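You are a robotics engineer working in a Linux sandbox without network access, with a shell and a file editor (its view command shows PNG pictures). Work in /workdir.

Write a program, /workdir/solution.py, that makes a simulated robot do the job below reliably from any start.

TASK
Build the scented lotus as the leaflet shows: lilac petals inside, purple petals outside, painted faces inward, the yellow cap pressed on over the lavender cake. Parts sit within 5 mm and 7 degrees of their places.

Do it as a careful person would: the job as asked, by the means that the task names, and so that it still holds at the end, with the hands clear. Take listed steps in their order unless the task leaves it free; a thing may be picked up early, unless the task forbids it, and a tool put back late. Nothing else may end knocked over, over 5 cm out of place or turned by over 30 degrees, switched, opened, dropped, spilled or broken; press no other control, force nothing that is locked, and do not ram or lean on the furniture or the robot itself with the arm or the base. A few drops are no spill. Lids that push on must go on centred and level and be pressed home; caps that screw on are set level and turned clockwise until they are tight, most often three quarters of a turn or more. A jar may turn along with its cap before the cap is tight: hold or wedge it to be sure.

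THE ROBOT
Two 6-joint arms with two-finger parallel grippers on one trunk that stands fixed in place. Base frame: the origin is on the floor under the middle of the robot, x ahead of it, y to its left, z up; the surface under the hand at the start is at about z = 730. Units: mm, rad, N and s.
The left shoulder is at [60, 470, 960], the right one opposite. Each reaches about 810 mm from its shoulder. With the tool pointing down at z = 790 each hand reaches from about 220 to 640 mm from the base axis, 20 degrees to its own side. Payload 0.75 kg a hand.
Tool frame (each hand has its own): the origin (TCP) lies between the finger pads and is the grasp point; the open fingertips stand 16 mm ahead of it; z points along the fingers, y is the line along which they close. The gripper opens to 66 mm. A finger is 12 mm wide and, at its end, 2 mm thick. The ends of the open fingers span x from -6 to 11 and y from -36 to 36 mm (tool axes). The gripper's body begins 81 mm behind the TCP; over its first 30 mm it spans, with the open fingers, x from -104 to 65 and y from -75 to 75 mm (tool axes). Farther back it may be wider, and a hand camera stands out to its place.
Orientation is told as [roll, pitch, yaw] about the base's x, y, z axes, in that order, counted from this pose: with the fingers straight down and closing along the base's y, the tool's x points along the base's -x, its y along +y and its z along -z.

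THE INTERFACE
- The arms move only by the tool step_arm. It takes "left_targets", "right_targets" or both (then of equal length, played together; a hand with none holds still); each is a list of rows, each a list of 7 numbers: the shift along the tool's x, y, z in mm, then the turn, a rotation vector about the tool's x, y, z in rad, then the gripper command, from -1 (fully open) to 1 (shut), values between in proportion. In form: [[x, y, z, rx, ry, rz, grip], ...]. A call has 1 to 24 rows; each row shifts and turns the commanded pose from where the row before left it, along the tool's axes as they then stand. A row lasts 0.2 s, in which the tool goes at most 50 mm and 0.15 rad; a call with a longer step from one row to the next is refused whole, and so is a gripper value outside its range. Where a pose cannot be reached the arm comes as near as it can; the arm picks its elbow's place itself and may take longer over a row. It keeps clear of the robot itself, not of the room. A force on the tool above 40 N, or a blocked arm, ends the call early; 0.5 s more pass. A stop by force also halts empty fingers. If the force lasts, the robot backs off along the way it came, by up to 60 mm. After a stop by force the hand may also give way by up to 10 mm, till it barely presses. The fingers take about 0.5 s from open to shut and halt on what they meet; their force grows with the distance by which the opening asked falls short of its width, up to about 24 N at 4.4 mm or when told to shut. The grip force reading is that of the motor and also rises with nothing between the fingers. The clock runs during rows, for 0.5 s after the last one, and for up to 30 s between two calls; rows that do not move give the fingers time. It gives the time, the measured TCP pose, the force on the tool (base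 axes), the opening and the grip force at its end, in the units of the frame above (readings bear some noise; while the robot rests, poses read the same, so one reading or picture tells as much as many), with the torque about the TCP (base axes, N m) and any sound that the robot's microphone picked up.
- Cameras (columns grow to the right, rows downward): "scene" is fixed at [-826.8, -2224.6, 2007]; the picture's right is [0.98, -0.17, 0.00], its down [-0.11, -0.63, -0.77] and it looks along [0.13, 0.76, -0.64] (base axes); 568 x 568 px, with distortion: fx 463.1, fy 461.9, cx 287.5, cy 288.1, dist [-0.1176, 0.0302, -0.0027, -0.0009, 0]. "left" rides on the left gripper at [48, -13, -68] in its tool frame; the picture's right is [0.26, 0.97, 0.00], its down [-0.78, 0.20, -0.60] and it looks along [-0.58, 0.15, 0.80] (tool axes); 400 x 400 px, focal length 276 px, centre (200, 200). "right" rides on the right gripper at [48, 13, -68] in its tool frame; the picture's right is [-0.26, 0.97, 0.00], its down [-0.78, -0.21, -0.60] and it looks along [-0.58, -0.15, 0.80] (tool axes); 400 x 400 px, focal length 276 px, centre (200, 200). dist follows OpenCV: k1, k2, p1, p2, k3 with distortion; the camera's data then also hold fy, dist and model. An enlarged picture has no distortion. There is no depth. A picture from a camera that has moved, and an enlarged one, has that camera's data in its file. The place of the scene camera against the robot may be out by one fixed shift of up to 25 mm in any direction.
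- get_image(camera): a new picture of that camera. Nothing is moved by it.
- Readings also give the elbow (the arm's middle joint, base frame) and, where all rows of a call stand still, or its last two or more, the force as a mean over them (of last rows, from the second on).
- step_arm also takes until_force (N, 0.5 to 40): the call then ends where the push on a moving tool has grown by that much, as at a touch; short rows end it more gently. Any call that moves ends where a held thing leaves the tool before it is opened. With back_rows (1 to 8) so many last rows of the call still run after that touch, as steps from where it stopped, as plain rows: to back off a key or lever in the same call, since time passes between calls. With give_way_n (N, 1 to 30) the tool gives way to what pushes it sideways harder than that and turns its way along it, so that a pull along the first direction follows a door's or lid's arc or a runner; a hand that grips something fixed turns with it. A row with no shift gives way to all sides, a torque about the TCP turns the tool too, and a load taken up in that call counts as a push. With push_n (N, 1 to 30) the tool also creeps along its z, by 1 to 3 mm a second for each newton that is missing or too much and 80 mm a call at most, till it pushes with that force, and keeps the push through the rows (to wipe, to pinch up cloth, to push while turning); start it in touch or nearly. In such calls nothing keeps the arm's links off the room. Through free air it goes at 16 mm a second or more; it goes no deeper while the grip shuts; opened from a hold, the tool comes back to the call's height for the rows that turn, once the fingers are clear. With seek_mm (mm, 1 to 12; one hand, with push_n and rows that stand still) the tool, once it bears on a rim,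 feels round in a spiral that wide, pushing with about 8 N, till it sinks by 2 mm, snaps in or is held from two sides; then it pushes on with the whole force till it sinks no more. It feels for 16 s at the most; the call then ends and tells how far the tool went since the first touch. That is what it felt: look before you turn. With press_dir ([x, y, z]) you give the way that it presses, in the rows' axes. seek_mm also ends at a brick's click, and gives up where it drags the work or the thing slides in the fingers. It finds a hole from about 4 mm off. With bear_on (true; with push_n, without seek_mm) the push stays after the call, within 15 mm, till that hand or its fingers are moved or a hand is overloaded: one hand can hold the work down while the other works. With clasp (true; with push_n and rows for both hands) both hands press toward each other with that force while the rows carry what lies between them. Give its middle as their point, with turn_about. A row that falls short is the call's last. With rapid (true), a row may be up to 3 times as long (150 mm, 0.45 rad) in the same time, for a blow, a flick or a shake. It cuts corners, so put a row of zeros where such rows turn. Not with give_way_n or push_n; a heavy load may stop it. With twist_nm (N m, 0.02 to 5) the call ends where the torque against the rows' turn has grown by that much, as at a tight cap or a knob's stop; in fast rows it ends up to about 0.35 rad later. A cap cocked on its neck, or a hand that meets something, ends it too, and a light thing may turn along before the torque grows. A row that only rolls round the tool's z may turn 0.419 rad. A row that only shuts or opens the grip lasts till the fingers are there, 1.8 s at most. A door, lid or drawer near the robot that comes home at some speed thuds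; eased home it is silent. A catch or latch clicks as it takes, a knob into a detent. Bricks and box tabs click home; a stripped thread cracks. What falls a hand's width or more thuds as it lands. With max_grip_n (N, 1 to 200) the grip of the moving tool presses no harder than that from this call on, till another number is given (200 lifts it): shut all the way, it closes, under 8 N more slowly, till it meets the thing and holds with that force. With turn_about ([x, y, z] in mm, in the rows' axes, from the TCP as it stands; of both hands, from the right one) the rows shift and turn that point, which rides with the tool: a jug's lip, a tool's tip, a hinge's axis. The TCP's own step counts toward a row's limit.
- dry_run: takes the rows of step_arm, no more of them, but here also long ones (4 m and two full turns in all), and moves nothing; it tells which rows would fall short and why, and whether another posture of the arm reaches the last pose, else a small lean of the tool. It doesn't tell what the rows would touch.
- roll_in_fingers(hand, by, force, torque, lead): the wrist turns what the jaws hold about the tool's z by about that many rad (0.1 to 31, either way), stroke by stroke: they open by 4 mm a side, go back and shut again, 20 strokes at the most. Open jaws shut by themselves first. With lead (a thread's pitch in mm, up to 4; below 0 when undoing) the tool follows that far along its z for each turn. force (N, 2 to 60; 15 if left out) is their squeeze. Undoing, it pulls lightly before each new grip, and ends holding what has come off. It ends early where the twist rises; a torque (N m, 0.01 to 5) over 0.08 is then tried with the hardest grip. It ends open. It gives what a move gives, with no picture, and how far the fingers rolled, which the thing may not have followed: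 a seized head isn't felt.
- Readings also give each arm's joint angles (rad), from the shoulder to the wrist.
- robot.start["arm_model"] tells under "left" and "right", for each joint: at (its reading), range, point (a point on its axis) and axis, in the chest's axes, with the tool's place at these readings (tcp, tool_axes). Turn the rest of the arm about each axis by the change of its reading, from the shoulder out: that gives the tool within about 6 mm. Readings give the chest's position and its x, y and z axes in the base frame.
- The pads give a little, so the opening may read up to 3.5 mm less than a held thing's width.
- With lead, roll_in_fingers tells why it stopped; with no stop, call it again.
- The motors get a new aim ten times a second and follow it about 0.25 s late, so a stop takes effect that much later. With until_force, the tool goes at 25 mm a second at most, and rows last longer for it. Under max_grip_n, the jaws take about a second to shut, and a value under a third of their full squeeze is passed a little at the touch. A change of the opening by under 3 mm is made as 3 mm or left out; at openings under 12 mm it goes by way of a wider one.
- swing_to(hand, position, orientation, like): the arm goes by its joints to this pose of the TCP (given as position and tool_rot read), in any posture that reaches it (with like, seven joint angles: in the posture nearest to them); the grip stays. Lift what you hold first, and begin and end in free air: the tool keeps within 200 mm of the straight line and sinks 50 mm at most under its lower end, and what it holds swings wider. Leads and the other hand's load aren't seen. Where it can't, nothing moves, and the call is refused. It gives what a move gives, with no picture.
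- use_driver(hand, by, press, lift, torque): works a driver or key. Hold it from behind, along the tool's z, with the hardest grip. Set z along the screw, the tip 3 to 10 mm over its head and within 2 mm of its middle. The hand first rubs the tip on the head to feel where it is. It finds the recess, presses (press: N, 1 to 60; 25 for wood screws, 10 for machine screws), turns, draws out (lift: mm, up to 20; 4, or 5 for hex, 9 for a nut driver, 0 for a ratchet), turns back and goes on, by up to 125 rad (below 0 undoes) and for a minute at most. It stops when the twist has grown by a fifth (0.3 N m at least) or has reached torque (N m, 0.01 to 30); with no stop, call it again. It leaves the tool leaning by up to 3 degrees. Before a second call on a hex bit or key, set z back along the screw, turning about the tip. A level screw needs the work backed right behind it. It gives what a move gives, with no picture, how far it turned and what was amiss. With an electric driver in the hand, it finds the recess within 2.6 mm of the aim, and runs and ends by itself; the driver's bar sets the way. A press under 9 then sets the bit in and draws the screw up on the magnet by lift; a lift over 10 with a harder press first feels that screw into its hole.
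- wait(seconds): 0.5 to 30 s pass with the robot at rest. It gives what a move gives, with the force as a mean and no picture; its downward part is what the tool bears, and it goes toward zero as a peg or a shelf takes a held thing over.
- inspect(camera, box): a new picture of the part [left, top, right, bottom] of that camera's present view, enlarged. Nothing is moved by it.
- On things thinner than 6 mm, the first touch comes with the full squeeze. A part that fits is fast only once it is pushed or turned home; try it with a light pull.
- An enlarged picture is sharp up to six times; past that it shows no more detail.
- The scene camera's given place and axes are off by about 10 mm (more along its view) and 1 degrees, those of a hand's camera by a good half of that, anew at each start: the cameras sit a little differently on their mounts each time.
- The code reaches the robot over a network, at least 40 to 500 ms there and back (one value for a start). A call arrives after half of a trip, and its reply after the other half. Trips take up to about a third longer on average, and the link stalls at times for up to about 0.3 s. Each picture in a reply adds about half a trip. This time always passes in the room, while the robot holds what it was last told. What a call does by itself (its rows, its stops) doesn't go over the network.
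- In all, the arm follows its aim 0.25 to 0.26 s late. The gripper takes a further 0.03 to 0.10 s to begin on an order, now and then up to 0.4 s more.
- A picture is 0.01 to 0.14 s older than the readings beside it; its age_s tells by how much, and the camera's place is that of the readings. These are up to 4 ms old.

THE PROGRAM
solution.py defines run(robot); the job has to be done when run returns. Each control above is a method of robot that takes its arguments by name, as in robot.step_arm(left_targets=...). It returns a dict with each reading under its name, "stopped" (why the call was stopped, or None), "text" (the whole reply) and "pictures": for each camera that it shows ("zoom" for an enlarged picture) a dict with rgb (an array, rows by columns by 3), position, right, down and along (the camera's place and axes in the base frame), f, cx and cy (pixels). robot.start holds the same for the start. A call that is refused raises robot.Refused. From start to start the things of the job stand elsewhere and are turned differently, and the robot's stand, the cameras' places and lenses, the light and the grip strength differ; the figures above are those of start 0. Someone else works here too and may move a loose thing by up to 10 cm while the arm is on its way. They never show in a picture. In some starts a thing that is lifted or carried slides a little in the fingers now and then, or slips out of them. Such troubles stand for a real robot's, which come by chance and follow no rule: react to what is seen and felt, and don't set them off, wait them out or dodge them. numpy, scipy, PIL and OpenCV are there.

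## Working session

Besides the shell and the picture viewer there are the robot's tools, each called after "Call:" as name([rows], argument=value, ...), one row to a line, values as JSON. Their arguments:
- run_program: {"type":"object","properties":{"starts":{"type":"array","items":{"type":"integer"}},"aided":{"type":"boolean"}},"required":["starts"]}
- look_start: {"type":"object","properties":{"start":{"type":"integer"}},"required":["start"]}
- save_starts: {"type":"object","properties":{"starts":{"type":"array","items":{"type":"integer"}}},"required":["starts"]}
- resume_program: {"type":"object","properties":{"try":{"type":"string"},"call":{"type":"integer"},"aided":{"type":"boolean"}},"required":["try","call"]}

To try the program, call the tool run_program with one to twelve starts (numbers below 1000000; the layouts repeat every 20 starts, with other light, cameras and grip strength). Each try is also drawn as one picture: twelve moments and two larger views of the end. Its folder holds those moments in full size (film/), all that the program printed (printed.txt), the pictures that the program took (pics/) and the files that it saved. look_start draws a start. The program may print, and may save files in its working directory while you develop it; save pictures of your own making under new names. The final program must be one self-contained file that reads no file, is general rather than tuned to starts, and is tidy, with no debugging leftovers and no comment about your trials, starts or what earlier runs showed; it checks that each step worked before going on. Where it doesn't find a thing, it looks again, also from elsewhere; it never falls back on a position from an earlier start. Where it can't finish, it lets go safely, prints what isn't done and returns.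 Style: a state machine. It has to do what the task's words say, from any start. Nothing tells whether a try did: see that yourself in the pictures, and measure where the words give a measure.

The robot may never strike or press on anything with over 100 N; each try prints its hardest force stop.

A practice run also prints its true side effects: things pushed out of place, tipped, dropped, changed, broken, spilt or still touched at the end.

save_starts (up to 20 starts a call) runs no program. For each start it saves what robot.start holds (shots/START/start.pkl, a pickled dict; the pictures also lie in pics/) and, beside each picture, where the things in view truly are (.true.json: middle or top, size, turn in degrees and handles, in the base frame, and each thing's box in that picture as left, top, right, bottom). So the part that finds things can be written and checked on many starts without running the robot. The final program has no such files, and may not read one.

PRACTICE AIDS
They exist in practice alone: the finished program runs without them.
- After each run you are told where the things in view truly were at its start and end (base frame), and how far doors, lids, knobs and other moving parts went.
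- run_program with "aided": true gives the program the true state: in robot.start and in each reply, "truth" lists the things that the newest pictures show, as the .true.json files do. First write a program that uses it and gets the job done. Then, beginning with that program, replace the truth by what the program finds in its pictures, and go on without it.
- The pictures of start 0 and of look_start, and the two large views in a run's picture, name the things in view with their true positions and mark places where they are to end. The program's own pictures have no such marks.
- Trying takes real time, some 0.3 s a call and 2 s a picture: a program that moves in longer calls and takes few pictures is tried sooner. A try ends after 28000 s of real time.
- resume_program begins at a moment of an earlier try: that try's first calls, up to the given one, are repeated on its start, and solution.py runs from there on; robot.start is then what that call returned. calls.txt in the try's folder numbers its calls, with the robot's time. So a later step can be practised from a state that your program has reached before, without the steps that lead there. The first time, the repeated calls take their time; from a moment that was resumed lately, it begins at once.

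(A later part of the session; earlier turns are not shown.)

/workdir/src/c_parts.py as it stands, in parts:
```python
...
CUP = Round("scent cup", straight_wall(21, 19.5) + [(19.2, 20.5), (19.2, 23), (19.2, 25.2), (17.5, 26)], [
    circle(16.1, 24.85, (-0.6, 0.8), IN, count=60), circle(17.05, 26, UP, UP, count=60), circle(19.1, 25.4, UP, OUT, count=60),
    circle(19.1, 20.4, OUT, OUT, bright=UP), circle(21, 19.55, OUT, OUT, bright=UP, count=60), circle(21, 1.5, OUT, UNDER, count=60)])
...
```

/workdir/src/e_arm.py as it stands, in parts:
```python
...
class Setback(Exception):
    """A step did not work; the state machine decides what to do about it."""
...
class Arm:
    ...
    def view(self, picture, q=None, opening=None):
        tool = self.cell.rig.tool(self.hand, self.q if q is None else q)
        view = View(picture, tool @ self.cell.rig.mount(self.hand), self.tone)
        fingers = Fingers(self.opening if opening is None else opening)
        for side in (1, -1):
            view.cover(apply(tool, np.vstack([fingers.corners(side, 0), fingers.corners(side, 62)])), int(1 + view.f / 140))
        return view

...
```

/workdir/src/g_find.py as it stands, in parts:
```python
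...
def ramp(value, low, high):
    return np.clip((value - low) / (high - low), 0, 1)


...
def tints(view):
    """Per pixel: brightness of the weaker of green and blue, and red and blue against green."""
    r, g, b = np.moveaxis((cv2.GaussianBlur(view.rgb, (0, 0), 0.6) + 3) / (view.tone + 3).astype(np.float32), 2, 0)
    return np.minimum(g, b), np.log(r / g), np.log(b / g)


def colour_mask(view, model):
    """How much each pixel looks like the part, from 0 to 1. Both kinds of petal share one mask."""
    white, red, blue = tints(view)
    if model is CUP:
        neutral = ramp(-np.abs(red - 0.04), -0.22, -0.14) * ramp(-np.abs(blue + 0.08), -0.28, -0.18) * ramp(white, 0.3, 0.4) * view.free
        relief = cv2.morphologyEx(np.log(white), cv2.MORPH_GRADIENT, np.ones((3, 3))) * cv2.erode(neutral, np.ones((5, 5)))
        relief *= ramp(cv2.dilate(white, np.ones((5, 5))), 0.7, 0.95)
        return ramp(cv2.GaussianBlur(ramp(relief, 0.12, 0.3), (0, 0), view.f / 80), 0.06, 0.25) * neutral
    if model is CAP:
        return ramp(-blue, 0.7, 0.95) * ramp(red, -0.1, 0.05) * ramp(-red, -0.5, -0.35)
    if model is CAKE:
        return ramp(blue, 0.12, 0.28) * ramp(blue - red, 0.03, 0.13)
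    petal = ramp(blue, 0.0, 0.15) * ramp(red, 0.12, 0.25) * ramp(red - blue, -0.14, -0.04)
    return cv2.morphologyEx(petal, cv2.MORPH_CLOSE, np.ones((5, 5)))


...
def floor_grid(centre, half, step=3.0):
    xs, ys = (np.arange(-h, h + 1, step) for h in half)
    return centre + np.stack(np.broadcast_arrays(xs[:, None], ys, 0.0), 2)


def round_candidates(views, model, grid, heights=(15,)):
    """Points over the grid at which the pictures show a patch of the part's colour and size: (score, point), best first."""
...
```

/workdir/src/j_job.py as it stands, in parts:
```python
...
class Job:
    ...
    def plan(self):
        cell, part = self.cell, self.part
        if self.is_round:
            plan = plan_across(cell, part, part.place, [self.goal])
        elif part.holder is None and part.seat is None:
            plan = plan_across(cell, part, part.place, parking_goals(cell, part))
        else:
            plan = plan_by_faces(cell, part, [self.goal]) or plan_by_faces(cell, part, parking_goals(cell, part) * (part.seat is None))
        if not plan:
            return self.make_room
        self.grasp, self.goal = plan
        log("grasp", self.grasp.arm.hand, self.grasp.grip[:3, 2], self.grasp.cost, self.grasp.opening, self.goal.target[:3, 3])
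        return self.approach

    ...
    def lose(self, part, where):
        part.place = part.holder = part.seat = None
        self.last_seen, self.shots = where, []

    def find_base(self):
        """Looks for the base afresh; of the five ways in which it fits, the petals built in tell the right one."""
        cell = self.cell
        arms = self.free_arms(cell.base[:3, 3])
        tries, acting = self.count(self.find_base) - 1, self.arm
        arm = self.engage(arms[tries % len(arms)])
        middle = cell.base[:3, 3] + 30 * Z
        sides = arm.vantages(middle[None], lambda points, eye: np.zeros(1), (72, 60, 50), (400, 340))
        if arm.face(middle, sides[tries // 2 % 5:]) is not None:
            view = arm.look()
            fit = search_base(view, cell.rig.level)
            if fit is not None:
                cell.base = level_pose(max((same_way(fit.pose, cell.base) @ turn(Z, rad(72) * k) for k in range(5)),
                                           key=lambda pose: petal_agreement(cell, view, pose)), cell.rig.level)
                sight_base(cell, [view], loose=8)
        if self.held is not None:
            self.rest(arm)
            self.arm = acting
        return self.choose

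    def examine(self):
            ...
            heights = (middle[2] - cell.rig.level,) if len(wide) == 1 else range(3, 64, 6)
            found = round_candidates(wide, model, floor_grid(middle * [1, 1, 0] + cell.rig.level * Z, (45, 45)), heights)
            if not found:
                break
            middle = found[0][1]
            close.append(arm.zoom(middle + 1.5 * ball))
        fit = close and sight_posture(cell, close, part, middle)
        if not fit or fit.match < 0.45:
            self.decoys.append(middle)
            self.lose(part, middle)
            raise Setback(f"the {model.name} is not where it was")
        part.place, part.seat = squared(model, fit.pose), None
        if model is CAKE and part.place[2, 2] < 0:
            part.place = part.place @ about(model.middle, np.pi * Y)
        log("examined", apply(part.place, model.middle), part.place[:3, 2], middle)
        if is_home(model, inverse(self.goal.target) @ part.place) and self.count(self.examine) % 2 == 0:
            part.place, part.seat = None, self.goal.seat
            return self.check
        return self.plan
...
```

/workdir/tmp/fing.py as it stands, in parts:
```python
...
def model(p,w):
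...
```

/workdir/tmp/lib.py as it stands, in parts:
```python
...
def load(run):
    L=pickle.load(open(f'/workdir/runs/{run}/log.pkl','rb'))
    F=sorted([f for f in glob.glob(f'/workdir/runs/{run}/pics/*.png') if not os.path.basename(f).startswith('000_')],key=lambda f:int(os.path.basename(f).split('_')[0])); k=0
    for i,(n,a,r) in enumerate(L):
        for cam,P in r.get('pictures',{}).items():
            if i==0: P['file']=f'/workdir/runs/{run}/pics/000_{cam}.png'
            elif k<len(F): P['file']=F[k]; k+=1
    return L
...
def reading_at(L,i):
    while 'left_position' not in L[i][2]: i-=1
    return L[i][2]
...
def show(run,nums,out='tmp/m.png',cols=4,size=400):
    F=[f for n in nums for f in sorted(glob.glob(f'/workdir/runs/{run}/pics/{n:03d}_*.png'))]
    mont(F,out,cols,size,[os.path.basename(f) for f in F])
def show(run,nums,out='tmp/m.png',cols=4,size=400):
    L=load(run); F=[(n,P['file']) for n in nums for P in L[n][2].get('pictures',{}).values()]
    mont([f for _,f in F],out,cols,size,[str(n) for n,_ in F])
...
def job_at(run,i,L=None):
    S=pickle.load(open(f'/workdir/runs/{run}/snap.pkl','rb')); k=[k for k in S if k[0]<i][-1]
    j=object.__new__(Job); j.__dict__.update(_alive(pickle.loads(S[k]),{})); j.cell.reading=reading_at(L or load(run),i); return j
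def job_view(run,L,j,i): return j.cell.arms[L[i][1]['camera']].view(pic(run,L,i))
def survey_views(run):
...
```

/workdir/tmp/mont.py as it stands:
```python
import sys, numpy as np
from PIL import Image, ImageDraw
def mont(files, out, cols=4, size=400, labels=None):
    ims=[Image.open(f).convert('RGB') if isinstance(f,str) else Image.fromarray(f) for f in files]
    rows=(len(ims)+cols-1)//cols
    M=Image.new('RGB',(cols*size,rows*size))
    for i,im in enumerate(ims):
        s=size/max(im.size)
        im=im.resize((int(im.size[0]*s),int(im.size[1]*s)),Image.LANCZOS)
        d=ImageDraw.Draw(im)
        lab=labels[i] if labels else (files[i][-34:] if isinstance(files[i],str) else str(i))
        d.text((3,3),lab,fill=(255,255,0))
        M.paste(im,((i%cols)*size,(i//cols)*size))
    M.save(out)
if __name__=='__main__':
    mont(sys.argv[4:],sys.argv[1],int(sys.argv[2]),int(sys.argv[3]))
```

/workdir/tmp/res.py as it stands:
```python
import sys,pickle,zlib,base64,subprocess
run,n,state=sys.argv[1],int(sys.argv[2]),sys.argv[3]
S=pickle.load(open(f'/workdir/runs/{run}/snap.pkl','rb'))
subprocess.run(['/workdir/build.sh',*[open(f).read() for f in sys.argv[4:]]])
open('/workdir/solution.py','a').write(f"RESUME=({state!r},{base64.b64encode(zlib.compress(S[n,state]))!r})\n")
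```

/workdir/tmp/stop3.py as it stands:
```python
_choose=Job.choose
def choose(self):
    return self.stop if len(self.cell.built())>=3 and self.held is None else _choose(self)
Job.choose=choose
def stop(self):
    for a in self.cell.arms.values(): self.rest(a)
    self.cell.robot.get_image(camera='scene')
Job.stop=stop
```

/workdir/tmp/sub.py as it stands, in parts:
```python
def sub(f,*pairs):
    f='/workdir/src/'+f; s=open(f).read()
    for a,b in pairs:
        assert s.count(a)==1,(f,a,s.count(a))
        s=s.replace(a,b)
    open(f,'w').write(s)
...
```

Call:
run_program(starts=[190,191,192,193,194,195,196,197,198,199,200,201])

```text
start 190: the program ran to its end; ended at 404 s after 193 calls; force stops 0; side effects: none; picture: runs/041_start190/film.png
truly, at the start (base frame, mm): scent cup middle [351.0, 226.0, 752.0], turned -20.0 degrees; lavender cake middle [317.0, 29.0, 754.0], turned -36.0 degrees; lilac petal middle [308.0, 255.0, 810.0], turned -90.0 degrees; lilac petal middle [368.0, 292.0, 810.0], turned -90.0 degrees; lilac petal middle [428.0, 329.0, 810.0], turned -90.0 degrees; lilac petal middle [488.0, 366.0, 810.0], turned -90.0 degrees; lilac petal middle [548.0, 403.0, 810.0], turned -90.0 degrees; purple petal middle [301.0, -195.0, 825.0], turned -90.0 degrees; purple petal middle [361.0, -232.0, 825.0], turned -90.0 degrees; purple petal middle [421.0, -269.0, 825.0], turned -90.0 degrees; purple petal middle [481.0, -306.0, 825.0], turned -90.0 degrees; purple petal middle [541.0, -343.0, 825.0], turned -90.0 degrees; flower heart cap middle [563.0, -154.0, 754.0], turned -44.0 degrees; lotus base middle [465.0, 30.0, 764.0], turned -90.0 degrees; grey craft board middle [430.0, 30.0, 744.0], turned -90.0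 degrees; scented lotus leaflet middle [763.0, 53.0, 863.0], turned -80.0 degrees
truly, at the end (base frame, mm): scent cup middle [466.0, 30.0, 776.0], turned -132.0 degrees; lavender cake middle [465.0, 29.0, 784.0], turned -40.0 degrees; lilac petal middle [308.0, 255.0, 810.0], turned -90.0 degrees; lilac petal middle [368.0, 292.0, 810.0], turned -90.0 degrees; lilac petal middle [428.0, 329.0, 810.0], turned -90.0 degrees; lilac petal middle [488.0, 366.0, 810.0], turned -90.0 degrees; lilac petal middle [548.0, 403.0, 810.0], turned -90.0 degrees; purple petal middle [298.0, -195.0, 825.0], turned -90.0 degrees; purple petal middle [358.0, -232.0, 825.0], turned -90.0 degrees; purple petal middle [418.0, -269.0, 825.0], turned -90.0 degrees; purple petal middle [478.0, -306.0, 825.0], turned -90.0 degrees; purple petal middle [538.0, -343.0, 825.0], turned -90.0 degrees; flower heart cap middle [466.0, 30.0, 798.0], turned -15.0 degrees
DROP yellow cap 0.22 [ 541. -103.  800.]
Setback: dropped on purpose None
last: 190 == stop yellow cap t=396 built 3

start 191: the program ran to its end; ended at 438 s after 199 calls; force stops 0; side effects: none; picture: runs/041_start191/film.png
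truly, at the start (base frame, mm): scent cup middle [347.0, 142.0, 752.0], turned -92.0 degrees; lavender cake middle [419.0, 289.0, 754.0], turned -6.0 degrees; lilac petal middle [358.0, 305.0, 810.0], turned -90.0 degrees; lilac petal middle [418.0, 342.0, 810.0], turned -90.0 degrees; lilac petal middle [478.0, 379.0, 810.0], turned -90.0 degrees; lilac petal middle [538.0, 416.0, 810.0], turned -90.0 degrees; lilac petal middle [598.0, 453.0, 810.0], turned -90.0 degrees; purple petal middle [351.0, -145.0, 825.0], turned -90.0 degrees; purple petal middle [411.0, -182.0, 825.0], turned -90.0 degrees; purple petal middle [471.0, -219.0, 825.0], turned -90.0 degrees; purple petal middle [531.0, -256.0, 825.0], turned -90.0 degrees; purple petal middle [591.0, -293.0, 825.0], turned -90.0 degrees; flower heart cap middle [582.0, -189.0, 754.0], turned 171.0 degrees; lotus base middle [515.0, 80.0, 764.0], turned -90.0 degrees; grey craft board middle [480.0, 80.0, 744.0], turned -90.0 degrees; scented lotus leaflet middle [797.0, 140.0, 863.0], turned -98.0 degrees
truly, at the end (base frame, mm): scent cup middle [516.0, 80.0, 776.0], turned 128.0 degrees; lavender cake middle [516.0, 80.0, 784.0], turned 125.0 degrees; lilac petal middle [358.0, 305.0, 810.0], turned -90.0 degrees; lilac petal middle [418.0, 342.0, 810.0], turned -90.0 degrees; lilac petal middle [478.0, 379.0, 810.0], turned -90.0 degrees; lilac petal middle [538.0, 416.0, 810.0], turned -90.0 degrees; lilac petal middle [598.0, 453.0, 810.0], turned -90.0 degrees; purple petal middle [349.0, -145.0, 825.0], turned -90.0 degrees; purple petal middle [408.0, -182.0, 825.0], turned -90.0 degrees; purple petal middle [468.0, -219.0, 825.0], turned -90.0 degrees; purple petal middle [528.0, -256.0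, 825.0], turned -90.0 degrees; purple petal middle [588.0, -293.0, 825.0], turned -90.0 degrees; flower heart cap middle [516.0, 80.0, 798.0], turned -67.0 degrees
DROP yellow cap 0.7 [ 565. -148.  810.]
Setback: dropped on purpose None
last: 197 == stop yellow cap t=431 built 3

start 192: the program ran to its end; ended at 440 s after 188 calls; force stops 0; side effects: none; picture: runs/041_start192/film.png
truly, at the start (base frame, mm): scent cup middle [485.0, 452.0, 749.0], turned 17.0 degrees; lavender cake middle [498.0, 228.0, 754.0], turned -152.0 degrees; lilac petal middle [308.0, 255.0, 810.0], turned -90.0 degrees; lilac petal middle [368.0, 292.0, 810.0], turned -90.0 degrees; lilac petal middle [428.0, 329.0, 810.0], turned -90.0 degrees; lilac petal middle [488.0, 366.0, 810.0], turned -90.0 degrees; lilac petal middle [548.0, 403.0, 810.0], turned -90.0 degrees; purple petal middle [301.0, -195.0, 825.0], turned -90.0 degrees; purple petal middle [361.0, -232.0, 825.0], turned -90.0 degrees; purple petal middle [421.0, -269.0, 825.0], turned -90.0 degrees; purple petal middle [481.0, -306.0, 825.0], turned -90.0 degrees; purple petal middle [541.0, -343.0, 825.0], turned -90.0 degrees; flower heart cap middle [449.0, -197.0, 754.0], turned 68.0 degrees; lotus base middle [465.0, 30.0, 764.0], turned -90.0 degrees; grey craft board middle [430.0, 30.0, 744.0], turned -90.0 degrees; scented lotus leaflet middle [764.0, 43.0, 863.0], turned -85.0 degrees
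truly, at the end (base frame, mm): scent cup middle [465.0, 30.0, 776.0], turned -78.0 degrees; lavender cake middle [465.0, 29.0, 784.0], turned -43.0 degrees; lilac petal middle [308.0, 255.0, 810.0], turned -90.0 degrees; lilac petal middle [368.0, 292.0, 810.0], turned -90.0 degrees; lilac petal middle [428.0, 329.0, 810.0], turned -90.0 degrees; lilac petal middle [488.0, 366.0, 810.0], turned -90.0 degrees; lilac petal middle [548.0, 403.0, 810.0], turned -90.0 degrees; purple petal middle [298.0, -195.0, 825.0], turned -90.0 degrees; purple petal middle [358.0, -232.0, 825.0], turned -90.0 degrees; purple petal middle [418.0, -269.0, 825.0], turned -90.0 degrees; purple petal middle [478.0, -306.0, 825.0], turned -90.0 degrees; purple petal middle [538.0, -343.0, 825.0], turned -90.0 degrees; flower heart cap middle [465.0, 30.0, 798.0], turned -69.0 degrees
DROP lavender cake 0.86 [455.  43. 876.]
Setback: dropped on purpose None
last: 186 == stop yellow cap t=434 built 3

start 193: the program ran to its end; ended at 441 s after 192 calls; force stops 0; side effects: none; picture: runs/041_start193/film.png
truly, at the start (base frame, mm): scent cup middle [522.0, 252.0, 752.0], turned 53.0 degrees; lavender cake middle [304.0, -32.0, 754.0], turned -174.0 degrees; lilac petal middle [308.0, 255.0, 810.0], turned -90.0 degrees; lilac petal middle [368.0, 292.0, 810.0], turned -90.0 degrees; lilac petal middle [428.0, 329.0, 810.0], turned -90.0 degrees; lilac petal middle [488.0, 366.0, 810.0], turned -90.0 degrees; lilac petal middle [548.0, 403.0, 810.0], turned -90.0 degrees; purple petal middle [301.0, -195.0, 825.0], turned -90.0 degrees; purple petal middle [361.0, -232.0, 825.0], turned -90.0 degrees; purple petal middle [421.0, -269.0, 825.0],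 turned -90.0 degrees; purple petal middle [481.0, -306.0, 825.0], turned -90.0 degrees; purple petal middle [541.0, -343.0, 825.0], turned -90.0 degrees; flower heart cap middle [403.0, -139.0, 754.0], turned 105.0 degrees; lotus base middle [465.0, 30.0, 764.0], turned -90.0 degrees; grey craft board middle [430.0, 30.0, 744.0], turned -90.0 degrees
truly, at the end (base frame, mm): scent cup middle [465.0, 30.0, 776.0], turned 79.0 degrees; lilac petal middle [308.0, 255.0, 810.0], turned -90.0 degrees; lilac petal middle [368.0, 292.0, 810.0], turned -90.0 degrees; lilac petal middle [428.0, 329.0, 810.0], turned -90.0 degrees; lilac petal middle [488.0, 366.0, 810.0], turned -90.0 degrees; lilac petal middle [548.0, 403.0, 810.0], turned -90.0 degrees; purple petal middle [299.0, -195.0, 825.0], turned -90.0 degrees; purple petal middle [359.0, -232.0, 825.0], turned -90.0 degrees; purple petal middle [419.0, -269.0, 825.0], turned -90.0 degrees; purple petal middle [479.0, -306.0, 825.0], turned -90.0 degrees; purple petal middle [539.0, -343.0, 825.0], turned -90.0 degrees; flower heart cap middle [465.0, 30.0, 798.0], turned -166.0 degrees
DROP yellow cap 0.98 [461.  28. 841.]
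Setback: dropped on purpose None
last: 190 == stop yellow cap t=435 built 3

start 194: the program ran to its end; ended at 564 s after 285 calls; force stops 0; side effects: none; picture: runs/041_start194/film.png
truly, at the start (base frame, mm): scent cup middle [525.0, 261.0, 752.0], turned 78.0 degrees; lavender cake middle [730.0, 375.0, 745.0], turned 96.0 degrees; lilac petal middle [408.0, 255.0, 810.0], turned -90.0 degrees; lilac petal middle [468.0, 292.0, 810.0], turned -90.0 degrees; lilac petal middle [528.0, 329.0, 810.0], turned -90.0 degrees; lilac petal middle [588.0, 366.0, 810.0], turned -90.0 degrees; lilac petal middle [648.0, 403.0, 810.0], turned -90.0 degrees; purple petal middle [401.0, -195.0, 825.0], turned -90.0 degrees; purple petal middle [461.0, -232.0, 825.0], turned -90.0 degrees; purple petal middle [521.0, -269.0, 825.0], turned -90.0 degrees; purple petal middle [581.0, -306.0, 825.0], turned -90.0 degrees; purple petal middle [641.0, -343.0, 825.0], turned -90.0 degrees; flower heart cap middle [589.0, -140.0, 754.0], turned -51.0 degrees; grey craft board middle [530.0, 30.0, 744.0], turned -90.0 degrees; lotus base middle [565.0, 30.0, 764.0], turned -90.0 degrees
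truly, at the end (base frame, mm): scent cup middle [566.0, 30.0, 776.0], turned -86.0 degrees; lavender cake middle [566.0, 30.0, 784.0], turned -70.0 degrees; lilac petal middle [408.0, 255.0, 810.0], turned -90.0 degrees; lilac petal middle [469.0, 292.0, 810.0], turned -90.0 degrees; lilac petal middle [528.0, 329.0, 810.0], turned -90.0 degrees; lilac petal middle [588.0, 366.0, 810.0], turned -90.0 degrees; lilac petal middle [533.0, 130.0, 823.0], turned 18.0 degrees; purple petal middle [398.0, -195.0, 825.0], turned -90.0 degrees; purple petal middle [458.0, -232.0, 825.0], turned -90.0 degrees; purple petal middle [518.0, -269.0, 825.0], turned -90.0 degrees; purple petal middle [578.0, -306.0, 825.0], turned -90.0 degrees; purple petal middle [638.0, -343.0, 825.0], turned -90.0 degrees; flower heart cap middle [566.0, 30.0, 798.0], turned 28.0 degrees
DROP scent cup 0.2 [528. 228. 834.]
Setback: dropped on purpose None
last: 283 == stop yellow cap t=559 built 3

start 195: the program ran to its end; ended at 392 s after 201 calls; force stops 0; side effects: none; picture: runs/041_start195/film.png
truly, at the start (base frame, mm): scent cup middle [581.0, 316.0, 752.0], turned -86.0 degrees; lavender cake middle [504.0, 431.0, 754.0], turned -22.0 degrees; lilac petal middle [308.0, 255.0, 810.0], turned -90.0 degrees; lilac petal middle [368.0, 292.0, 810.0], turned -90.0 degrees; lilac petal middle [428.0, 329.0, 810.0], turned -90.0 degrees; lilac petal middle [488.0, 366.0, 810.0], turned -90.0 degrees; lilac petal middle [548.0, 403.0, 810.0], turned -90.0 degrees; purple petal middle [301.0, -195.0, 825.0], turned -90.0 degrees; purple petal middle [361.0, -232.0, 825.0], turned -90.0 degrees; purple petal middle [421.0, -269.0, 825.0], turned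 -90.0 degrees; purple petal middle [481.0, -306.0, 825.0], turned -90.0 degrees; purple petal middle [541.0, -343.0, 825.0], turned -90.0 degrees; flower heart cap middle [477.0, -169.0, 754.0], turned -175.0 degrees; lotus base middle [465.0, 30.0, 764.0], turned -90.0 degrees; grey craft board middle [430.0, 30.0, 744.0], turned -90.0 degrees; scented lotus leaflet middle [726.0, 2.0, 863.0], turned -90.0 degrees
truly, at the end (base frame, mm): scent cup middle [465.0, 31.0, 776.0], turned -132.0 degrees; lavender cake middle [465.0, 30.0, 784.0], turned -47.0 degrees; lilac petal middle [308.0, 255.0, 810.0], turned -90.0 degrees; lilac petal middle [368.0, 292.0, 810.0], turned -90.0 degrees; lilac petal middle [428.0, 329.0, 810.0], turned -90.0 degrees; lilac petal middle [488.0, 366.0, 810.0], turned -90.0 degrees; lilac petal middle [548.0, 403.0, 810.0], turned -90.0 degrees; purple petal middle [299.0, -195.0, 825.0], turned -90.0 degrees; purple petal middle [359.0, -232.0, 825.0], turned -90.0 degrees; purple petal middle [419.0, -269.0, 825.0], turned -90.0 degrees; purple petal middle [479.0, -306.0, 825.0], turned -90.0 degrees; purple petal middle [539.0, -343.0, 825.0], turned -90.0 degrees; flower heart cap middle [465.0, 31.0, 798.0], turned 77.0 degrees
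DROP scent cup 0.13 [572. 280. 783.]
Setback: dropped on purpose None
last: 199 == stop yellow cap t=387 built 3

start 196: the program ran to its end; ended at 397 s after 210 calls; force stops 0; side effects: none; picture: runs/041_start196/film.png
truly, at the start (base frame, mm): scent cup middle [353.0, -134.0, 752.0], turned 170.0 degrees; lavender cake middle [539.0, 278.0, 754.0], turned -149.0 degrees; lilac petal middle [308.0, 255.0, 810.0], turned -90.0 degrees; lilac petal middle [368.0, 292.0, 810.0], turned -90.0 degrees; lilac petal middle [428.0, 329.0, 810.0], turned -90.0 degrees; lilac petal middle [488.0, 366.0, 810.0], turned -90.0 degrees; lilac petal middle [548.0, 403.0, 810.0], turned -90.0 degrees; purple petal middle [301.0, -195.0, 825.0], turned -90.0 degrees; purple petal middle [361.0, -232.0, 825.0], turned -90.0 degrees; purple petal middle [421.0, -269.0, 825.0], turned -90.0 degrees; purple petal middle [481.0, -306.0, 825.0], turned -90.0 degrees; purple petal middle [541.0, -343.0, 825.0], turned -90.0 degrees; flower heart cap middle [362.0, -347.0, 754.0], turned 93.0 degrees; lotus base middle [465.0, 30.0, 764.0], turned -90.0 degrees; grey craft board middle [430.0, 30.0, 744.0], turned -90.0 degrees
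truly, at the end (base frame, mm): scent cup middle [466.0, 30.0, 776.0], turned 165.0 degrees; lavender cake middle [466.0, 30.0, 784.0], turned 177.0 degrees; lilac petal middle [308.0, 255.0, 810.0], turned -90.0 degrees; lilac petal middle [368.0, 292.0, 810.0], turned -90.0 degrees; lilac petal middle [428.0, 329.0, 810.0], turned -90.0 degrees; lilac petal middle [488.0, 366.0, 810.0], turned -90.0 degrees; lilac petal middle [548.0, 403.0, 810.0], turned -90.0 degrees; purple petal middle [299.0, -195.0, 825.0], turned -90.0 degrees; purple petal middle [359.0, -232.0, 825.0], turned -90.0 degrees; purple petal middle [419.0, -269.0, 825.0], turned -90.0 degrees; purple petal middle [479.0, -306.0, 825.0], turned -90.0 degrees; purple petal middle [539.0, -343.0, 825.0], turned -90.0 degrees; flower heart cap middle [466.0, 30.0, 798.0], turned 32.0 degrees
Setback: the scent cup is not where it was None
DROP scent cup 0.95 [458.  13. 824.]
Setback: dropped on purpose None
last: 208 == stop yellow cap t=393 built 3

start 197: the program ran to its end; ended at 400 s after 187 calls; force stops 0; side effects: none; picture: runs/041_start197/film.png
truly, at the start (base frame, mm): scent cup middle [455.0, 505.0, 752.0], turned 65.0 degrees; lavender cake middle [588.0, 440.0, 754.0], turned -130.0 degrees; lilac petal middle [358.0, 355.0, 810.0], turned -90.0 degrees; lilac petal middle [418.0, 392.0, 810.0], turned -90.0 degrees; lilac petal middle [478.0, 429.0, 810.0], turned -90.0 degrees; lilac petal middle [537.0, 466.0, 810.0], turned -90.0 degrees; lilac petal middle [598.0, 503.0, 810.0], turned -90.0 degrees; purple petal middle [351.0, -95.0, 825.0], turned -90.0 degrees; purple petal middle [411.0, -132.0, 825.0], turned -90.0 degrees; purple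 petal middle [471.0, -169.0, 825.0], turned -90.0 degrees; purple petal middle [531.0, -206.0, 825.0], turned -90.0 degrees; purple petal middle [591.0, -243.0, 825.0], turned -90.0 degrees; flower heart cap middle [313.0, -8.0, 754.0], turned -107.0 degrees; grey craft board middle [480.0, 130.0, 744.0], turned -90.0 degrees; lotus base middle [515.0, 130.0, 764.0], turned -90.0 degrees
truly, at the end (base frame, mm): scent cup middle [515.0, 130.0, 776.0], turned 107.0 degrees; lilac petal middle [358.0, 355.0, 810.0], turned -90.0 degrees; lilac petal middle [418.0, 392.0, 810.0], turned -90.0 degrees; lilac petal middle [478.0, 429.0, 810.0], turned -90.0 degrees; lilac petal middle [538.0, 466.0, 810.0], turned -90.0 degrees; lilac petal middle [598.0, 503.0, 810.0], turned -90.0 degrees; purple petal middle [349.0, -95.0, 825.0], turned -90.0 degrees; purple petal middle [409.0, -132.0, 825.0], turned -90.0 degrees; purple petal middle [529.0, -206.0, 825.0], turned -90.0 degrees; purple petal middle [589.0, -243.0, 825.0], turned -90.0 degrees; flower heart cap middle [515.0, 130.0, 798.0], turned -45.0 degrees
DROP scent cup 0.24 [472. 477. 921.]
Setback: dropped on purpose None
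last: 185 == stop yellow cap t=395 built 3

start 198: the program ran to its end; ended at 476 s after 221 calls; force stops 0; side effects: none; picture: runs/041_start198/film.png
truly, at the start (base frame, mm): scent cup middle [362.0, 400.0, 752.0], turned 72.0 degrees; lavender cake middle [556.0, 298.0, 754.0], turned -143.0 degrees; lilac petal middle [308.0, 255.0, 810.0], turned -90.0 degrees; lilac petal middle [368.0, 292.0, 810.0], turned -90.0 degrees; lilac petal middle [428.0, 329.0, 810.0], turned -90.0 degrees; lilac petal middle [488.0, 366.0, 810.0], turned -90.0 degrees; lilac petal middle [548.0, 403.0, 810.0], turned -90.0 degrees; purple petal middle [301.0, -195.0, 825.0], turned -90.0 degrees; purple petal middle [361.0, -232.0, 825.0], turned -90.0 degrees; purple petal middle [421.0, -269.0, 825.0], turned -90.0 degrees; purple petal middle [481.0, -306.0, 825.0], turned -90.0 degrees; purple petal middle [541.0, -343.0, 825.0], turned -90.0 degrees; flower heart cap middle [371.0, -134.0, 754.0], turned -21.0 degrees; lotus base middle [465.0, 30.0, 764.0], turned -90.0 degrees; grey craft board middle [430.0, 30.0, 744.0], turned -90.0 degrees; scented lotus leaflet middle [756.0, -53.0, 863.0], turned -91.0 degrees
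truly, at the end (base frame, mm): scent cup middle [465.0, 31.0, 776.0], turned 179.0 degrees; lavender cake middle [465.0, 30.0, 784.0], turned 124.0 degrees; lilac petal middle [308.0, 255.0, 810.0], turned -90.0 degrees; lilac petal middle [369.0, 292.0, 810.0], turned -90.0 degrees; lilac petal middle [428.0, 329.0, 810.0], turned -90.0 degrees; lilac petal middle [488.0, 366.0, 810.0], turned -90.0 degrees; lilac petal middle [549.0, 403.0, 810.0], turned -90.0 degrees; purple petal middle [298.0, -195.0, 825.0], turned -90.0 degrees; purple petal middle [358.0, -232.0, 825.0], turned -90.0 degrees; purple petal middle [418.0, -269.0, 825.0], turned -90.0 degrees; purple petal middle [478.0, -306.0, 825.0], turned -90.0 degrees; purple petal middle [538.0, -343.0, 825.0], turned -90.0 degrees; flower heart cap middle [465.0, 31.0, 798.0], turned 110.0 degrees
Setback: the lavender cake is not between the fingers None
DROP yellow cap 0.38 [396. -68. 838.]
Setback: dropped on purpose None
last: 219 == stop yellow cap t=470 built 3

start 199: the program ran to its end; ended at 388 s after 190 calls; force stops 0; side effects: none; picture: runs/041_start199/film.png
truly, at the start (base frame, mm): scent cup middle [517.0, 263.0, 752.0], turned -179.0 degrees; lavender cake middle [280.0, 154.0, 754.0], turned 70.0 degrees; lilac petal middle [308.0, 255.0, 810.0], turned -90.0 degrees; lilac petal middle [368.0, 292.0, 810.0], turned -90.0 degrees; lilac petal middle [428.0, 329.0, 810.0], turned -90.0 degrees; lilac petal middle [488.0, 366.0, 810.0], turned -90.0 degrees; lilac petal middle [548.0, 403.0, 810.0], turned -90.0 degrees; purple petal middle [301.0, -195.0, 825.0], turned -90.0 degrees; purple petal middle [361.0, -232.0, 825.0], turned -90.0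 degrees; purple petal middle [421.0, -269.0, 825.0], turned -90.0 degrees; purple petal middle [481.0, -306.0, 825.0], turned -90.0 degrees; purple petal middle [541.0, -343.0, 825.0], turned -90.0 degrees; flower heart cap middle [563.0, -192.0, 754.0], turned -102.0 degrees; lotus base middle [465.0, 30.0, 764.0], turned -90.0 degrees; grey craft board middle [430.0, 30.0, 744.0], turned -90.0 degrees; scented lotus leaflet middle [747.0, 10.0, 863.0], turned -84.0 degrees
truly, at the end (base frame, mm): scent cup middle [521.0, 175.0, 752.0], turned -143.0 degrees; lavender cake middle [280.0, 154.0, 754.0], turned 70.0 degrees; lilac petal middle [308.0, 255.0, 810.0], turned -90.0 degrees; lilac petal middle [368.0, 292.0, 810.0], turned -90.0 degrees; lilac petal middle [428.0, 329.0, 810.0], turned -90.0 degrees; lilac petal middle [488.0, 366.0, 810.0], turned -90.0 degrees; lilac petal middle [548.0, 403.0, 810.0], turned -90.0 degrees; purple petal middle [300.0, -195.0, 825.0], turned -90.0 degrees; purple petal middle [360.0, -232.0, 825.0], turned -90.0 degrees; purple petal middle [421.0, -269.0, 825.0], turned -90.0 degrees; purple petal middle [481.0, -306.0, 825.0], turned -90.0 degrees; purple petal middle [541.0, -343.0, 825.0], turned -90.0 degrees; flower heart cap middle [563.0, -192.0, 754.0], turned -102.0 degrees
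DROP scent cup 0.59 [499. 118. 827.]
Setback: dropped on purpose None
Setback: no arm can get at the scent cup None
Setback: no arm can get at the scent cup None
Setback: no arm can get at the scent cup None
Setback: no arm can get at the scent cup None
Setback: no arm can get at the scent cup None
Setback: no arm can get at the scent cup None
Setback: no arm can get at the scent cup None
Setback: no arm can get at the scent cup None
Setback: no arm can get at the scent cup None
Setback: no arm can get at the scent cup None
Setback: no arm can get at the scent cup None
Setback: no arm can get at the scent cup None
Setback: no arm can get at the scent cup None
Setback: no arm can get at the scent cup None
last: 187 == stop scent cup t=380 built 0

start 200: the program ran to its end; ended at 414 s after 197 calls; force stops 0; side effects: none; picture: runs/041_start200/film.png
truly, at the start (base frame, mm): scent cup middle [455.0, 189.0, 752.0], turned 164.0 degrees; lavender cake middle [514.0, 219.0, 754.0], turned 73.0 degrees; lilac petal middle [308.0, 255.0, 810.0], turned -90.0 degrees; lilac petal middle [368.0, 292.0, 810.0], turned -90.0 degrees; lilac petal middle [428.0, 329.0, 810.0], turned -90.0 degrees; lilac petal middle [488.0, 366.0, 810.0], turned -90.0 degrees; lilac petal middle [548.0, 403.0, 810.0], turned -90.0 degrees; purple petal middle [301.0, -195.0, 825.0], turned -90.0 degrees; purple petal middle [361.0, -232.0, 825.0], turned -90.0 degrees; purple petal middle [421.0, -269.0, 825.0], turned -90.0 degrees; purple petal middle [481.0, -306.0, 825.0], turned -90.0 degrees; purple petal middle [541.0, -343.0, 825.0], turned -90.0 degrees; flower heart cap middle [329.0, -321.0, 754.0], turned -47.0 degrees; lotus base middle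 [465.0, 30.0, 764.0], turned -90.0 degrees; grey craft board middle [430.0, 30.0, 744.0], turned -90.0 degrees; scented lotus leaflet middle [731.0, 67.0, 863.0], turned -87.0 degrees
truly, at the end (base frame, mm): scent cup middle [465.0, 30.0, 776.0], turned -135.0 degrees; lavender cake middle [465.0, 29.0, 784.0], turned 60.0 degrees; lilac petal middle [308.0, 255.0, 810.0], turned -90.0 degrees; lilac petal middle [369.0, 292.0, 810.0], turned -90.0 degrees; lilac petal middle [428.0, 329.0, 810.0], turned -90.0 degrees; purple petal middle [298.0, -195.0, 825.0], turned -90.0 degrees; purple petal middle [358.0, -232.0, 825.0], turned -90.0 degrees; purple petal middle [418.0, -269.0, 825.0], turned -90.0 degrees; purple petal middle [478.0, -306.0, 825.0], turned -90.0 degrees; purple petal middle [538.0, -343.0, 825.0], turned -90.0 degrees; flower heart cap middle [465.0, 30.0, 798.0], turned -107.0 degrees
DROP scent cup 0.48 [450.  78. 946.]
Setback: dropped on purpose None
last: 194 == stop yellow cap t=406 built 3

start 201: the program ran to its end; ended at 388 s after 185 calls; force stops 0; side effects: none; picture: runs/041_start201/film.png
truly, at the start (base frame, mm): scent cup middle [314.0, 340.0, 752.0], turned -128.0 degrees; lavender cake middle [349.0, 220.0, 754.0], turned -21.0 degrees; lilac petal middle [308.0, 255.0, 810.0], turned -90.0 degrees; lilac petal middle [368.0, 292.0, 810.0], turned -90.0 degrees; lilac petal middle [428.0, 329.0, 810.0], turned -90.0 degrees; lilac petal middle [488.0, 366.0, 810.0], turned -90.0 degrees; lilac petal middle [548.0, 403.0, 810.0], turned -90.0 degrees; purple petal middle [301.0, -195.0, 825.0], turned -90.0 degrees; purple petal middle [361.0, -232.0, 825.0], turned -90.0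 degrees; purple petal middle [421.0, -269.0, 825.0], turned -90.0 degrees; purple petal middle [481.0, -306.0, 825.0], turned -90.0 degrees; purple petal middle [541.0, -343.0, 825.0], turned -90.0 degrees; flower heart cap middle [465.0, -132.0, 754.0], turned -61.0 degrees; lotus base middle [465.0, 30.0, 764.0], turned -90.0 degrees; grey craft board middle [430.0, 30.0, 744.0], turned -90.0 degrees; scented lotus leaflet middle [742.0, 122.0, 863.0], turned -89.0 degrees
truly, at the end (base frame, mm): scent cup middle [465.0, 30.0, 776.0], turned -39.0 degrees; lavender cake middle [464.0, 30.0, 784.0], turned -16.0 degrees; lilac petal middle [308.0, 255.0, 810.0], turned -90.0 degrees; lilac petal middle [368.0, 292.0, 810.0], turned -90.0 degrees; lilac petal middle [428.0, 329.0, 810.0], turned -90.0 degrees; lilac petal middle [488.0, 366.0, 810.0], turned -90.0 degrees; lilac petal middle [548.0, 403.0, 810.0], turned -90.0 degrees; purple petal middle [299.0, -195.0, 825.0], turned -90.0 degrees; purple petal middle [359.0, -232.0, 825.0], turned -90.0 degrees; purple petal middle [419.0, -269.0, 825.0], turned -90.0 degrees; purple petal middle [479.0, -306.0, 825.0], turned -90.0 degrees; purple petal middle [539.0, -343.0, 825.0], turned -90.0 degrees; flower heart cap middle [465.0, 30.0, 798.0], turned -86.0 degrees
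DROP lavender cake 0.89 [429.  49. 859.]
Setback: dropped on purpose None
last: 183 == stop yellow cap t=382 built 3
```

```bash
cd /workdir && grep -A14 "DROP" runs/041_start199/trace.txt | cut -c1-200; for r in runs/041_*; do echo $r $(grep -A9 DROP $r/trace.txt | grep -E "examined" | cut -c1-70) $(sed -n '/DROP/,$p' $r/trace.txt | grep -m1 examined | cut -c1-70); done; python3 -c "
exec(open('tmp/lib.py').read())
L=load('041_start199')
show('041_start199',[i for i in range(70,100) if L[i][0] in ('get_image','inspect')][:6],cols=3,size=400)"
```

```text
63 DROP scent cup 0.59 [498.7 118.3 827.5]
66 SETBACK dropped on purpose
66 == recover scent cup t=135
68 == choose scent cup t=138
68 == look_near scent cup t=138
77 found scent cup (0.55 [644.3  53.5 774.7]) (0.49 [648.5 110.9 760.7]) (0.44 [521.4 166.8 782.7]) (0.42 [641.1 184.1 757.1])
77 parts (sce [644.  53. 762.] 0) (lav [282. 154. 741.] 0) (yel [ 560. -192.  741.] 0) (lil [367. 292. 744.] -1) (lil [549. 402. 745.] 3) (lil [428. 330. 745.] 2) (lil [307. 255. 743.] 1) (lil [486. 3
77 == choose scent cup t=155
77 == examine scent cup t=155
81 posture (0.72 0.26 260 [-0.1 -0.8 -0.7]) (0.71 0.28 254 [-0.   1.  -0.2]) (0.70 0.21 265 [0.7 0.7 0.4]) (0.69 0.29 261 [-0.3 -0.7 -0.7]) (0.68 0.32 163 [0.4 0.9 0. ]) (0.67 0.31 349 [-0.9 -0.2  0.3
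81 examined [667.6  46.6 766.8] [-0.1 -0.8 -0.7] [669.1  48.7 774.7]
81 == plan scent cup t=161
81 == make_room scent cup t=161
81 SETBACK no arm can get at the scent cup
81 == recover scent cup t=161
runs/041_start190 163 examined [ 541.2 -104.1 752.2] [0. 0. 1.] [ 541.1 -105.3 750.5]
runs/041_start191 168 examined [ 564.5 -148.6 755. ] [ 0. -0. 1.] [ 563.9 -148.5 751.
runs/041_start192 121 examined [457.8 63. 798.7] [-0.3 0.8 0.5] [457.4 63.2 794.2]
runs/041_start193 166 examined [341.4 -23.9 752.9] [ 0. -0. 1.] [341.4 -25. 752.2]
runs/041_start194 120 examined [528. 228.2 751.5] [-0. 0. 1.] [524.2 226.8 773.9]
runs/041_start195 87 examined [571.4 279.6 754.4] [0. 0. 1.] [565.8 277.4 775.3]
runs/041_start196 114 examined [462. 20.4 783.3] [0.1 0.3 0.9] [459.1 22.2 798.4]
runs/041_start197 88 examined [472.4 477.9 753.2] [-0. -0. 1.] [469.6 482. 774.9]
runs/041_start198 190 examined [ 346.4 -169.6 763.7] [0.6 0.8 0. ] [ 344.5 -170.8 758.
runs/041_start199 81 examined [667.6 46.6 766.8] [-0.1 -0.8 -0.7] [669.1 48.7 774.7]
runs/041_start200 87 examined [464.9 32. 783.8] [ 0.2 -0.4 0.9] [462.7 27.1 790.8]
runs/041_start201 122 examined [435.3 34.6 798.6] [ 0.5 -0.7 0.5] [434.3 35.6 797. ]
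```

View /workdir/tmp/m.png

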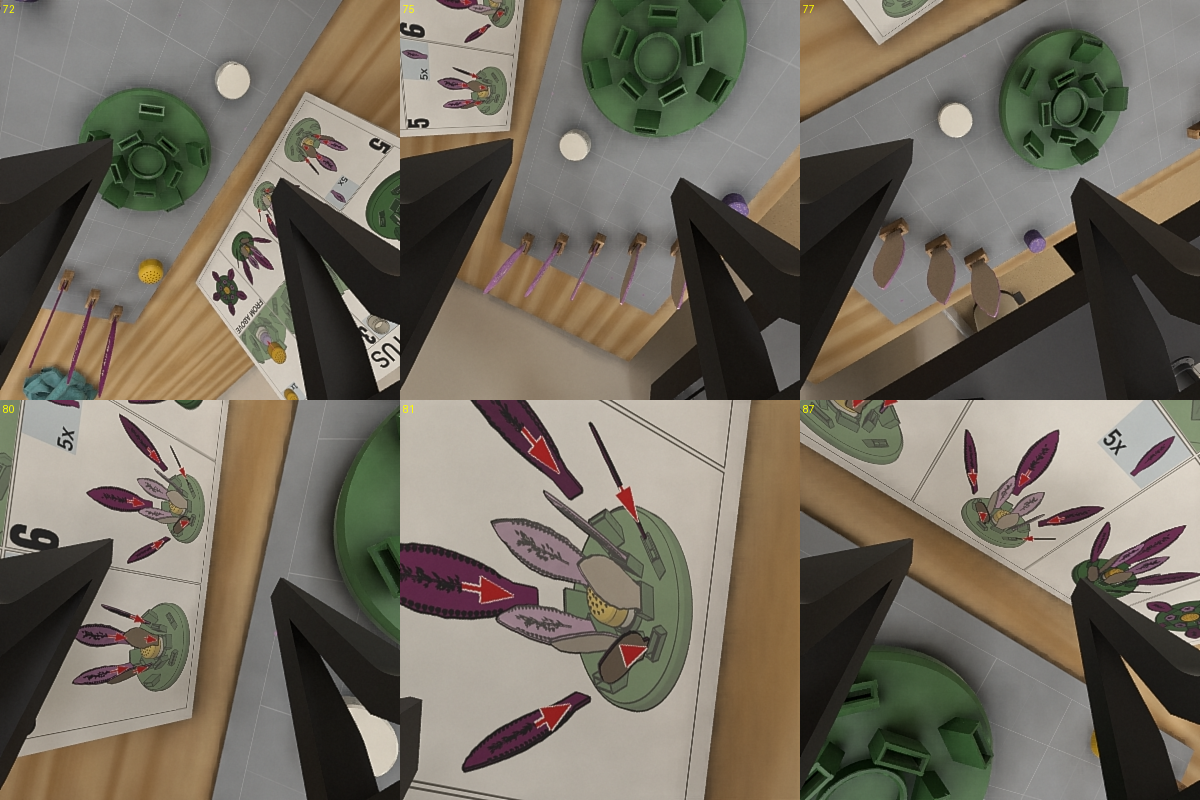

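```bash
cd /workdir && cat > tmp/v4.py <<'EOF'
exec(open('/workdir/tmp/lib.py').read())
old=colour_mask
def make(lo,hi):
    def new(view,model):
        m=old(view,model)
        if model is not CUP: return m
        white,red,blue=tints(view)
        neutral=ramp(-np.abs(red-0.04),-0.22,-0.14)*ramp(-np.abs(blue+0.08),-0.28,-0.18)*view.free
        return np.maximum(m,neutral*ramp(white,lo,hi))
    return new
cases=[]
for d in sorted(glob.glob(sys.argv[1])):
    run=os.path.basename(d); T=open(d+'/trace.txt').read().split('\n'); L=load(run); st=None; n0=0
    for k,l in enumerate(T):
        w=l.split()
        if len(w)>2 and w[1]=='==': st,n0=w[2],int(w[0])
        if 'found scent cup' in l:
            n=int(w[0]); ex=next((x for x in T[k:] if 'examined' in x),None)
            true=np.array([float(x) for x in ex.split('[')[1].split(']')[0].split()])
            if run=='041_start199' and n>60: true=np.array([521,175,752.])
            if st=='survey':
                if n>60: continue
                j,vs,_=survey_views(run); grid=floor_grid(j.home[:3,3]-70*X,(260,620)); hs=(15,)
            else:
                j=job_at(run,n0+1,L); spot=j.last_seen*[1,1,0]+j.cell.rig.level*Z; vs=[]
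                for i in range(n0+1,n+1):
                    if L[i][0]=='get_image': j.cell.reading=reading_at(L,i); vs.append(job_view(run,L,j,i))
                grid=floor_grid(spot,(200,200)); grid=grid[grid[:,0,0]<j.home[0,3]+190]; hs=(8,22,42)
            out=[]
            for colour_mask in (old,make(1.2,1.35),make(1.3,1.5)):
                F=round_candidates(vs,CUP,grid,hs); good=[s for s,p in F if np.linalg.norm((p-true)[:2])<25]; bad=[s for s,p in F if np.linalg.norm((p-true)[:2])>=25]
                out.append(f'{max(good,default=0):.2f}/{max(bad,default=0):.2f}')
            print(run[-3:],st[:4],*out,flush=True)
EOF
(python3 tmp/v4.py 'runs/041_*' > tmp/o1.txt &  python3 tmp/v4.py 'runs/036_*' > tmp/o2.txt; wait); paste tmp/o1.txt tmp/o2.txt
```

```text
190 surv 0.74/0.55 0.74/0.48 0.74/0.52	131 surv 0.83/0.32 0.83/0.76 0.83/0.37
191 surv 0.76/0.31 0.76/0.60 0.76/0.27	162 surv 0.91/0.43 0.91/0.62 0.91/0.42
192 surv 0.52/0.40 0.52/0.35 0.52/0.40	180 surv 0.89/0.52 0.89/0.80 0.89/0.51
193 surv 0.91/0.44 0.91/0.46 0.91/0.41	181 surv 0.83/0.55 0.83/0.69 0.83/0.55
194 surv 0.87/0.00 0.87/0.70 0.87/0.48	182 surv 0.92/0.39 0.92/0.67 0.92/0.44
194 look 0.83/0.00 0.83/0.00 0.83/0.00	183 surv 0.54/0.50 0.53/0.41 0.54/0.43
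195 surv 0.81/0.42 0.81/0.77 0.81/0.66	184 surv 0.87/0.51 0.87/0.49 0.87/0.47
195 look 0.82/0.45 0.82/0.56 0.82/0.42	184 look 0.80/0.46 0.80/0.46 0.80/0.42
196 surv 0.86/0.50 0.86/0.54 0.86/0.46	185 surv 0.79/0.39 0.79/0.37 0.79/0.35
196 look 0.83/0.00 0.83/0.00 0.83/0.00	186 surv 0.85/0.58 0.85/0.54 0.85/0.56
196 look 0.79/0.45 0.79/0.57 0.79/0.43	187 surv 0.86/0.37 0.86/0.55 0.86/0.42
197 surv 0.85/0.43 0.85/0.65 0.85/0.43	187 look 0.83/0.00 0.83/0.00 0.83/0.00
197 look 0.83/0.00 0.83/0.00 0.83/0.00	188 surv 0.86/0.43 0.86/0.39 0.86/0.41
198 surv 0.85/0.37 0.85/0.52 0.85/0.37	189 surv 0.81/0.27 0.81/0.70 0.81/0.43
199 surv 0.87/0.47 0.87/0.54 0.87/0.43	
199 look 0.44/0.55 0.83/0.49 0.76/0.54	
200 surv 0.81/0.48 0.81/0.76 0.81/0.61	
200 look 0.82/0.42 0.82/0.61 0.82/0.53	
201 surv 0.75/0.53 0.75/0.69 0.75/0.53	
```

```bash
cd /workdir && cat > tmp/e1.py <<'EOF'
exec(open('/workdir/tmp/sub.py').read())
sub('g_find.py',("        return ramp(cv2.GaussianBlur(ramp(relief, 0.12, 0.3), (0, 0), view.f / 80), 0.06, 0.25) * neutral\n",
"        ringed = ramp(cv2.GaussianBlur(ramp(relief, 0.12, 0.3), (0, 0), view.f / 80), 0.06, 0.25)\n        return np.maximum(ringed, ramp(white, 1.28, 1.47)) * neutral\n"))
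sub('j_job.py',('''        if not plan:
            raise Setback(f"no arm can get at the {self.part.model.name}")
''','''        if not plan:
            if self.is_round:
                self.doubt(self.part, spot)
            raise Setback(f"no arm can get at the {self.part.model.name}")
'''),
('''            self.decoys.append(middle)
            self.lose(part, middle)
''','''            self.doubt(part, middle)
'''),
('''    def find_base(self):''','''    def doubt(self, part, where):
        """Gives a part up for lost and makes the next search wary of the place where it seemed to be."""
        self.decoys.append(where)
        self.lose(part, where)

    def find_base(self):'''))
EOF
python3 tmp/e1.py; python3 tmp/res.py 041_start199 68 look_near tmp/stop3.py
```

```text
2464 solution.py
```

Call:
resume_program(try="041_start199", call=68)

```text
start 199: the program ran to its end; ended at 462 s after 148 calls; force stops 0; side effects: none; picture: runs/042_start199/film.png
truly, at the start (base frame, mm): scent cup middle [517.0, 263.0, 752.0], turned -179.0 degrees; lavender cake middle [280.0, 154.0, 754.0], turned 70.0 degrees; lilac petal middle [308.0, 255.0, 810.0], turned -90.0 degrees; lilac petal middle [368.0, 292.0, 810.0], turned -90.0 degrees; lilac petal middle [428.0, 329.0, 810.0], turned -90.0 degrees; lilac petal middle [488.0, 366.0, 810.0], turned -90.0 degrees; lilac petal middle [548.0, 403.0, 810.0], turned -90.0 degrees; purple petal middle [301.0, -195.0, 825.0], turned -90.0 degrees; purple petal middle [361.0, -232.0, 825.0], turned -90.0 degrees; purple petal middle [421.0, -269.0, 825.0], turned -90.0 degrees; purple petal middle [481.0, -306.0, 825.0], turned -90.0 degrees; purple petal middle [541.0, -343.0,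 825.0], turned -90.0 degrees; flower heart cap middle [563.0, -192.0, 754.0], turned -102.0 degrees; lotus base middle [465.0, 30.0, 764.0], turned -90.0 degrees; grey craft board middle [430.0, 30.0, 744.0], turned -90.0 degrees; scented lotus leaflet middle [747.0, 10.0, 863.0], turned -84.0 degrees
truly, at the end (base frame, mm): scent cup middle [521.0, 175.0, 752.0], turned -143.0 degrees; lavender cake middle [280.0, 154.0, 754.0], turned 70.0 degrees; lilac petal middle [308.0, 255.0, 810.0], turned -90.0 degrees; lilac petal middle [368.0, 292.0, 810.0], turned -90.0 degrees; lilac petal middle [428.0, 329.0, 810.0], turned -90.0 degrees; lilac petal middle [488.0, 366.0, 810.0], turned -90.0 degrees; lilac petal middle [548.0, 403.0, 810.0], turned -90.0 degrees; purple petal middle [300.0, -195.0, 825.0], turned -90.0 degrees; purple petal middle [360.0, -232.0, 825.0], turned -90.0 degrees; purple petal middle [421.0, -269.0, 825.0], turned -90.0 degrees; purple petal middle [481.0, -306.0, 825.0], turned -90.0 degrees; purple petal middle [541.0, -343.0, 825.0], turned -90.0 degrees; flower heart cap middle [563.0, -192.0, 754.0], turned -102.0 degrees
Setback: no arm can get at the scent cup None
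Setback: no arm can get at the scent cup None
Setback: no arm can get at the scent cup None
Setback: no arm can get at the scent cup None
last: 144 == stop scent cup t=449 built 0
```

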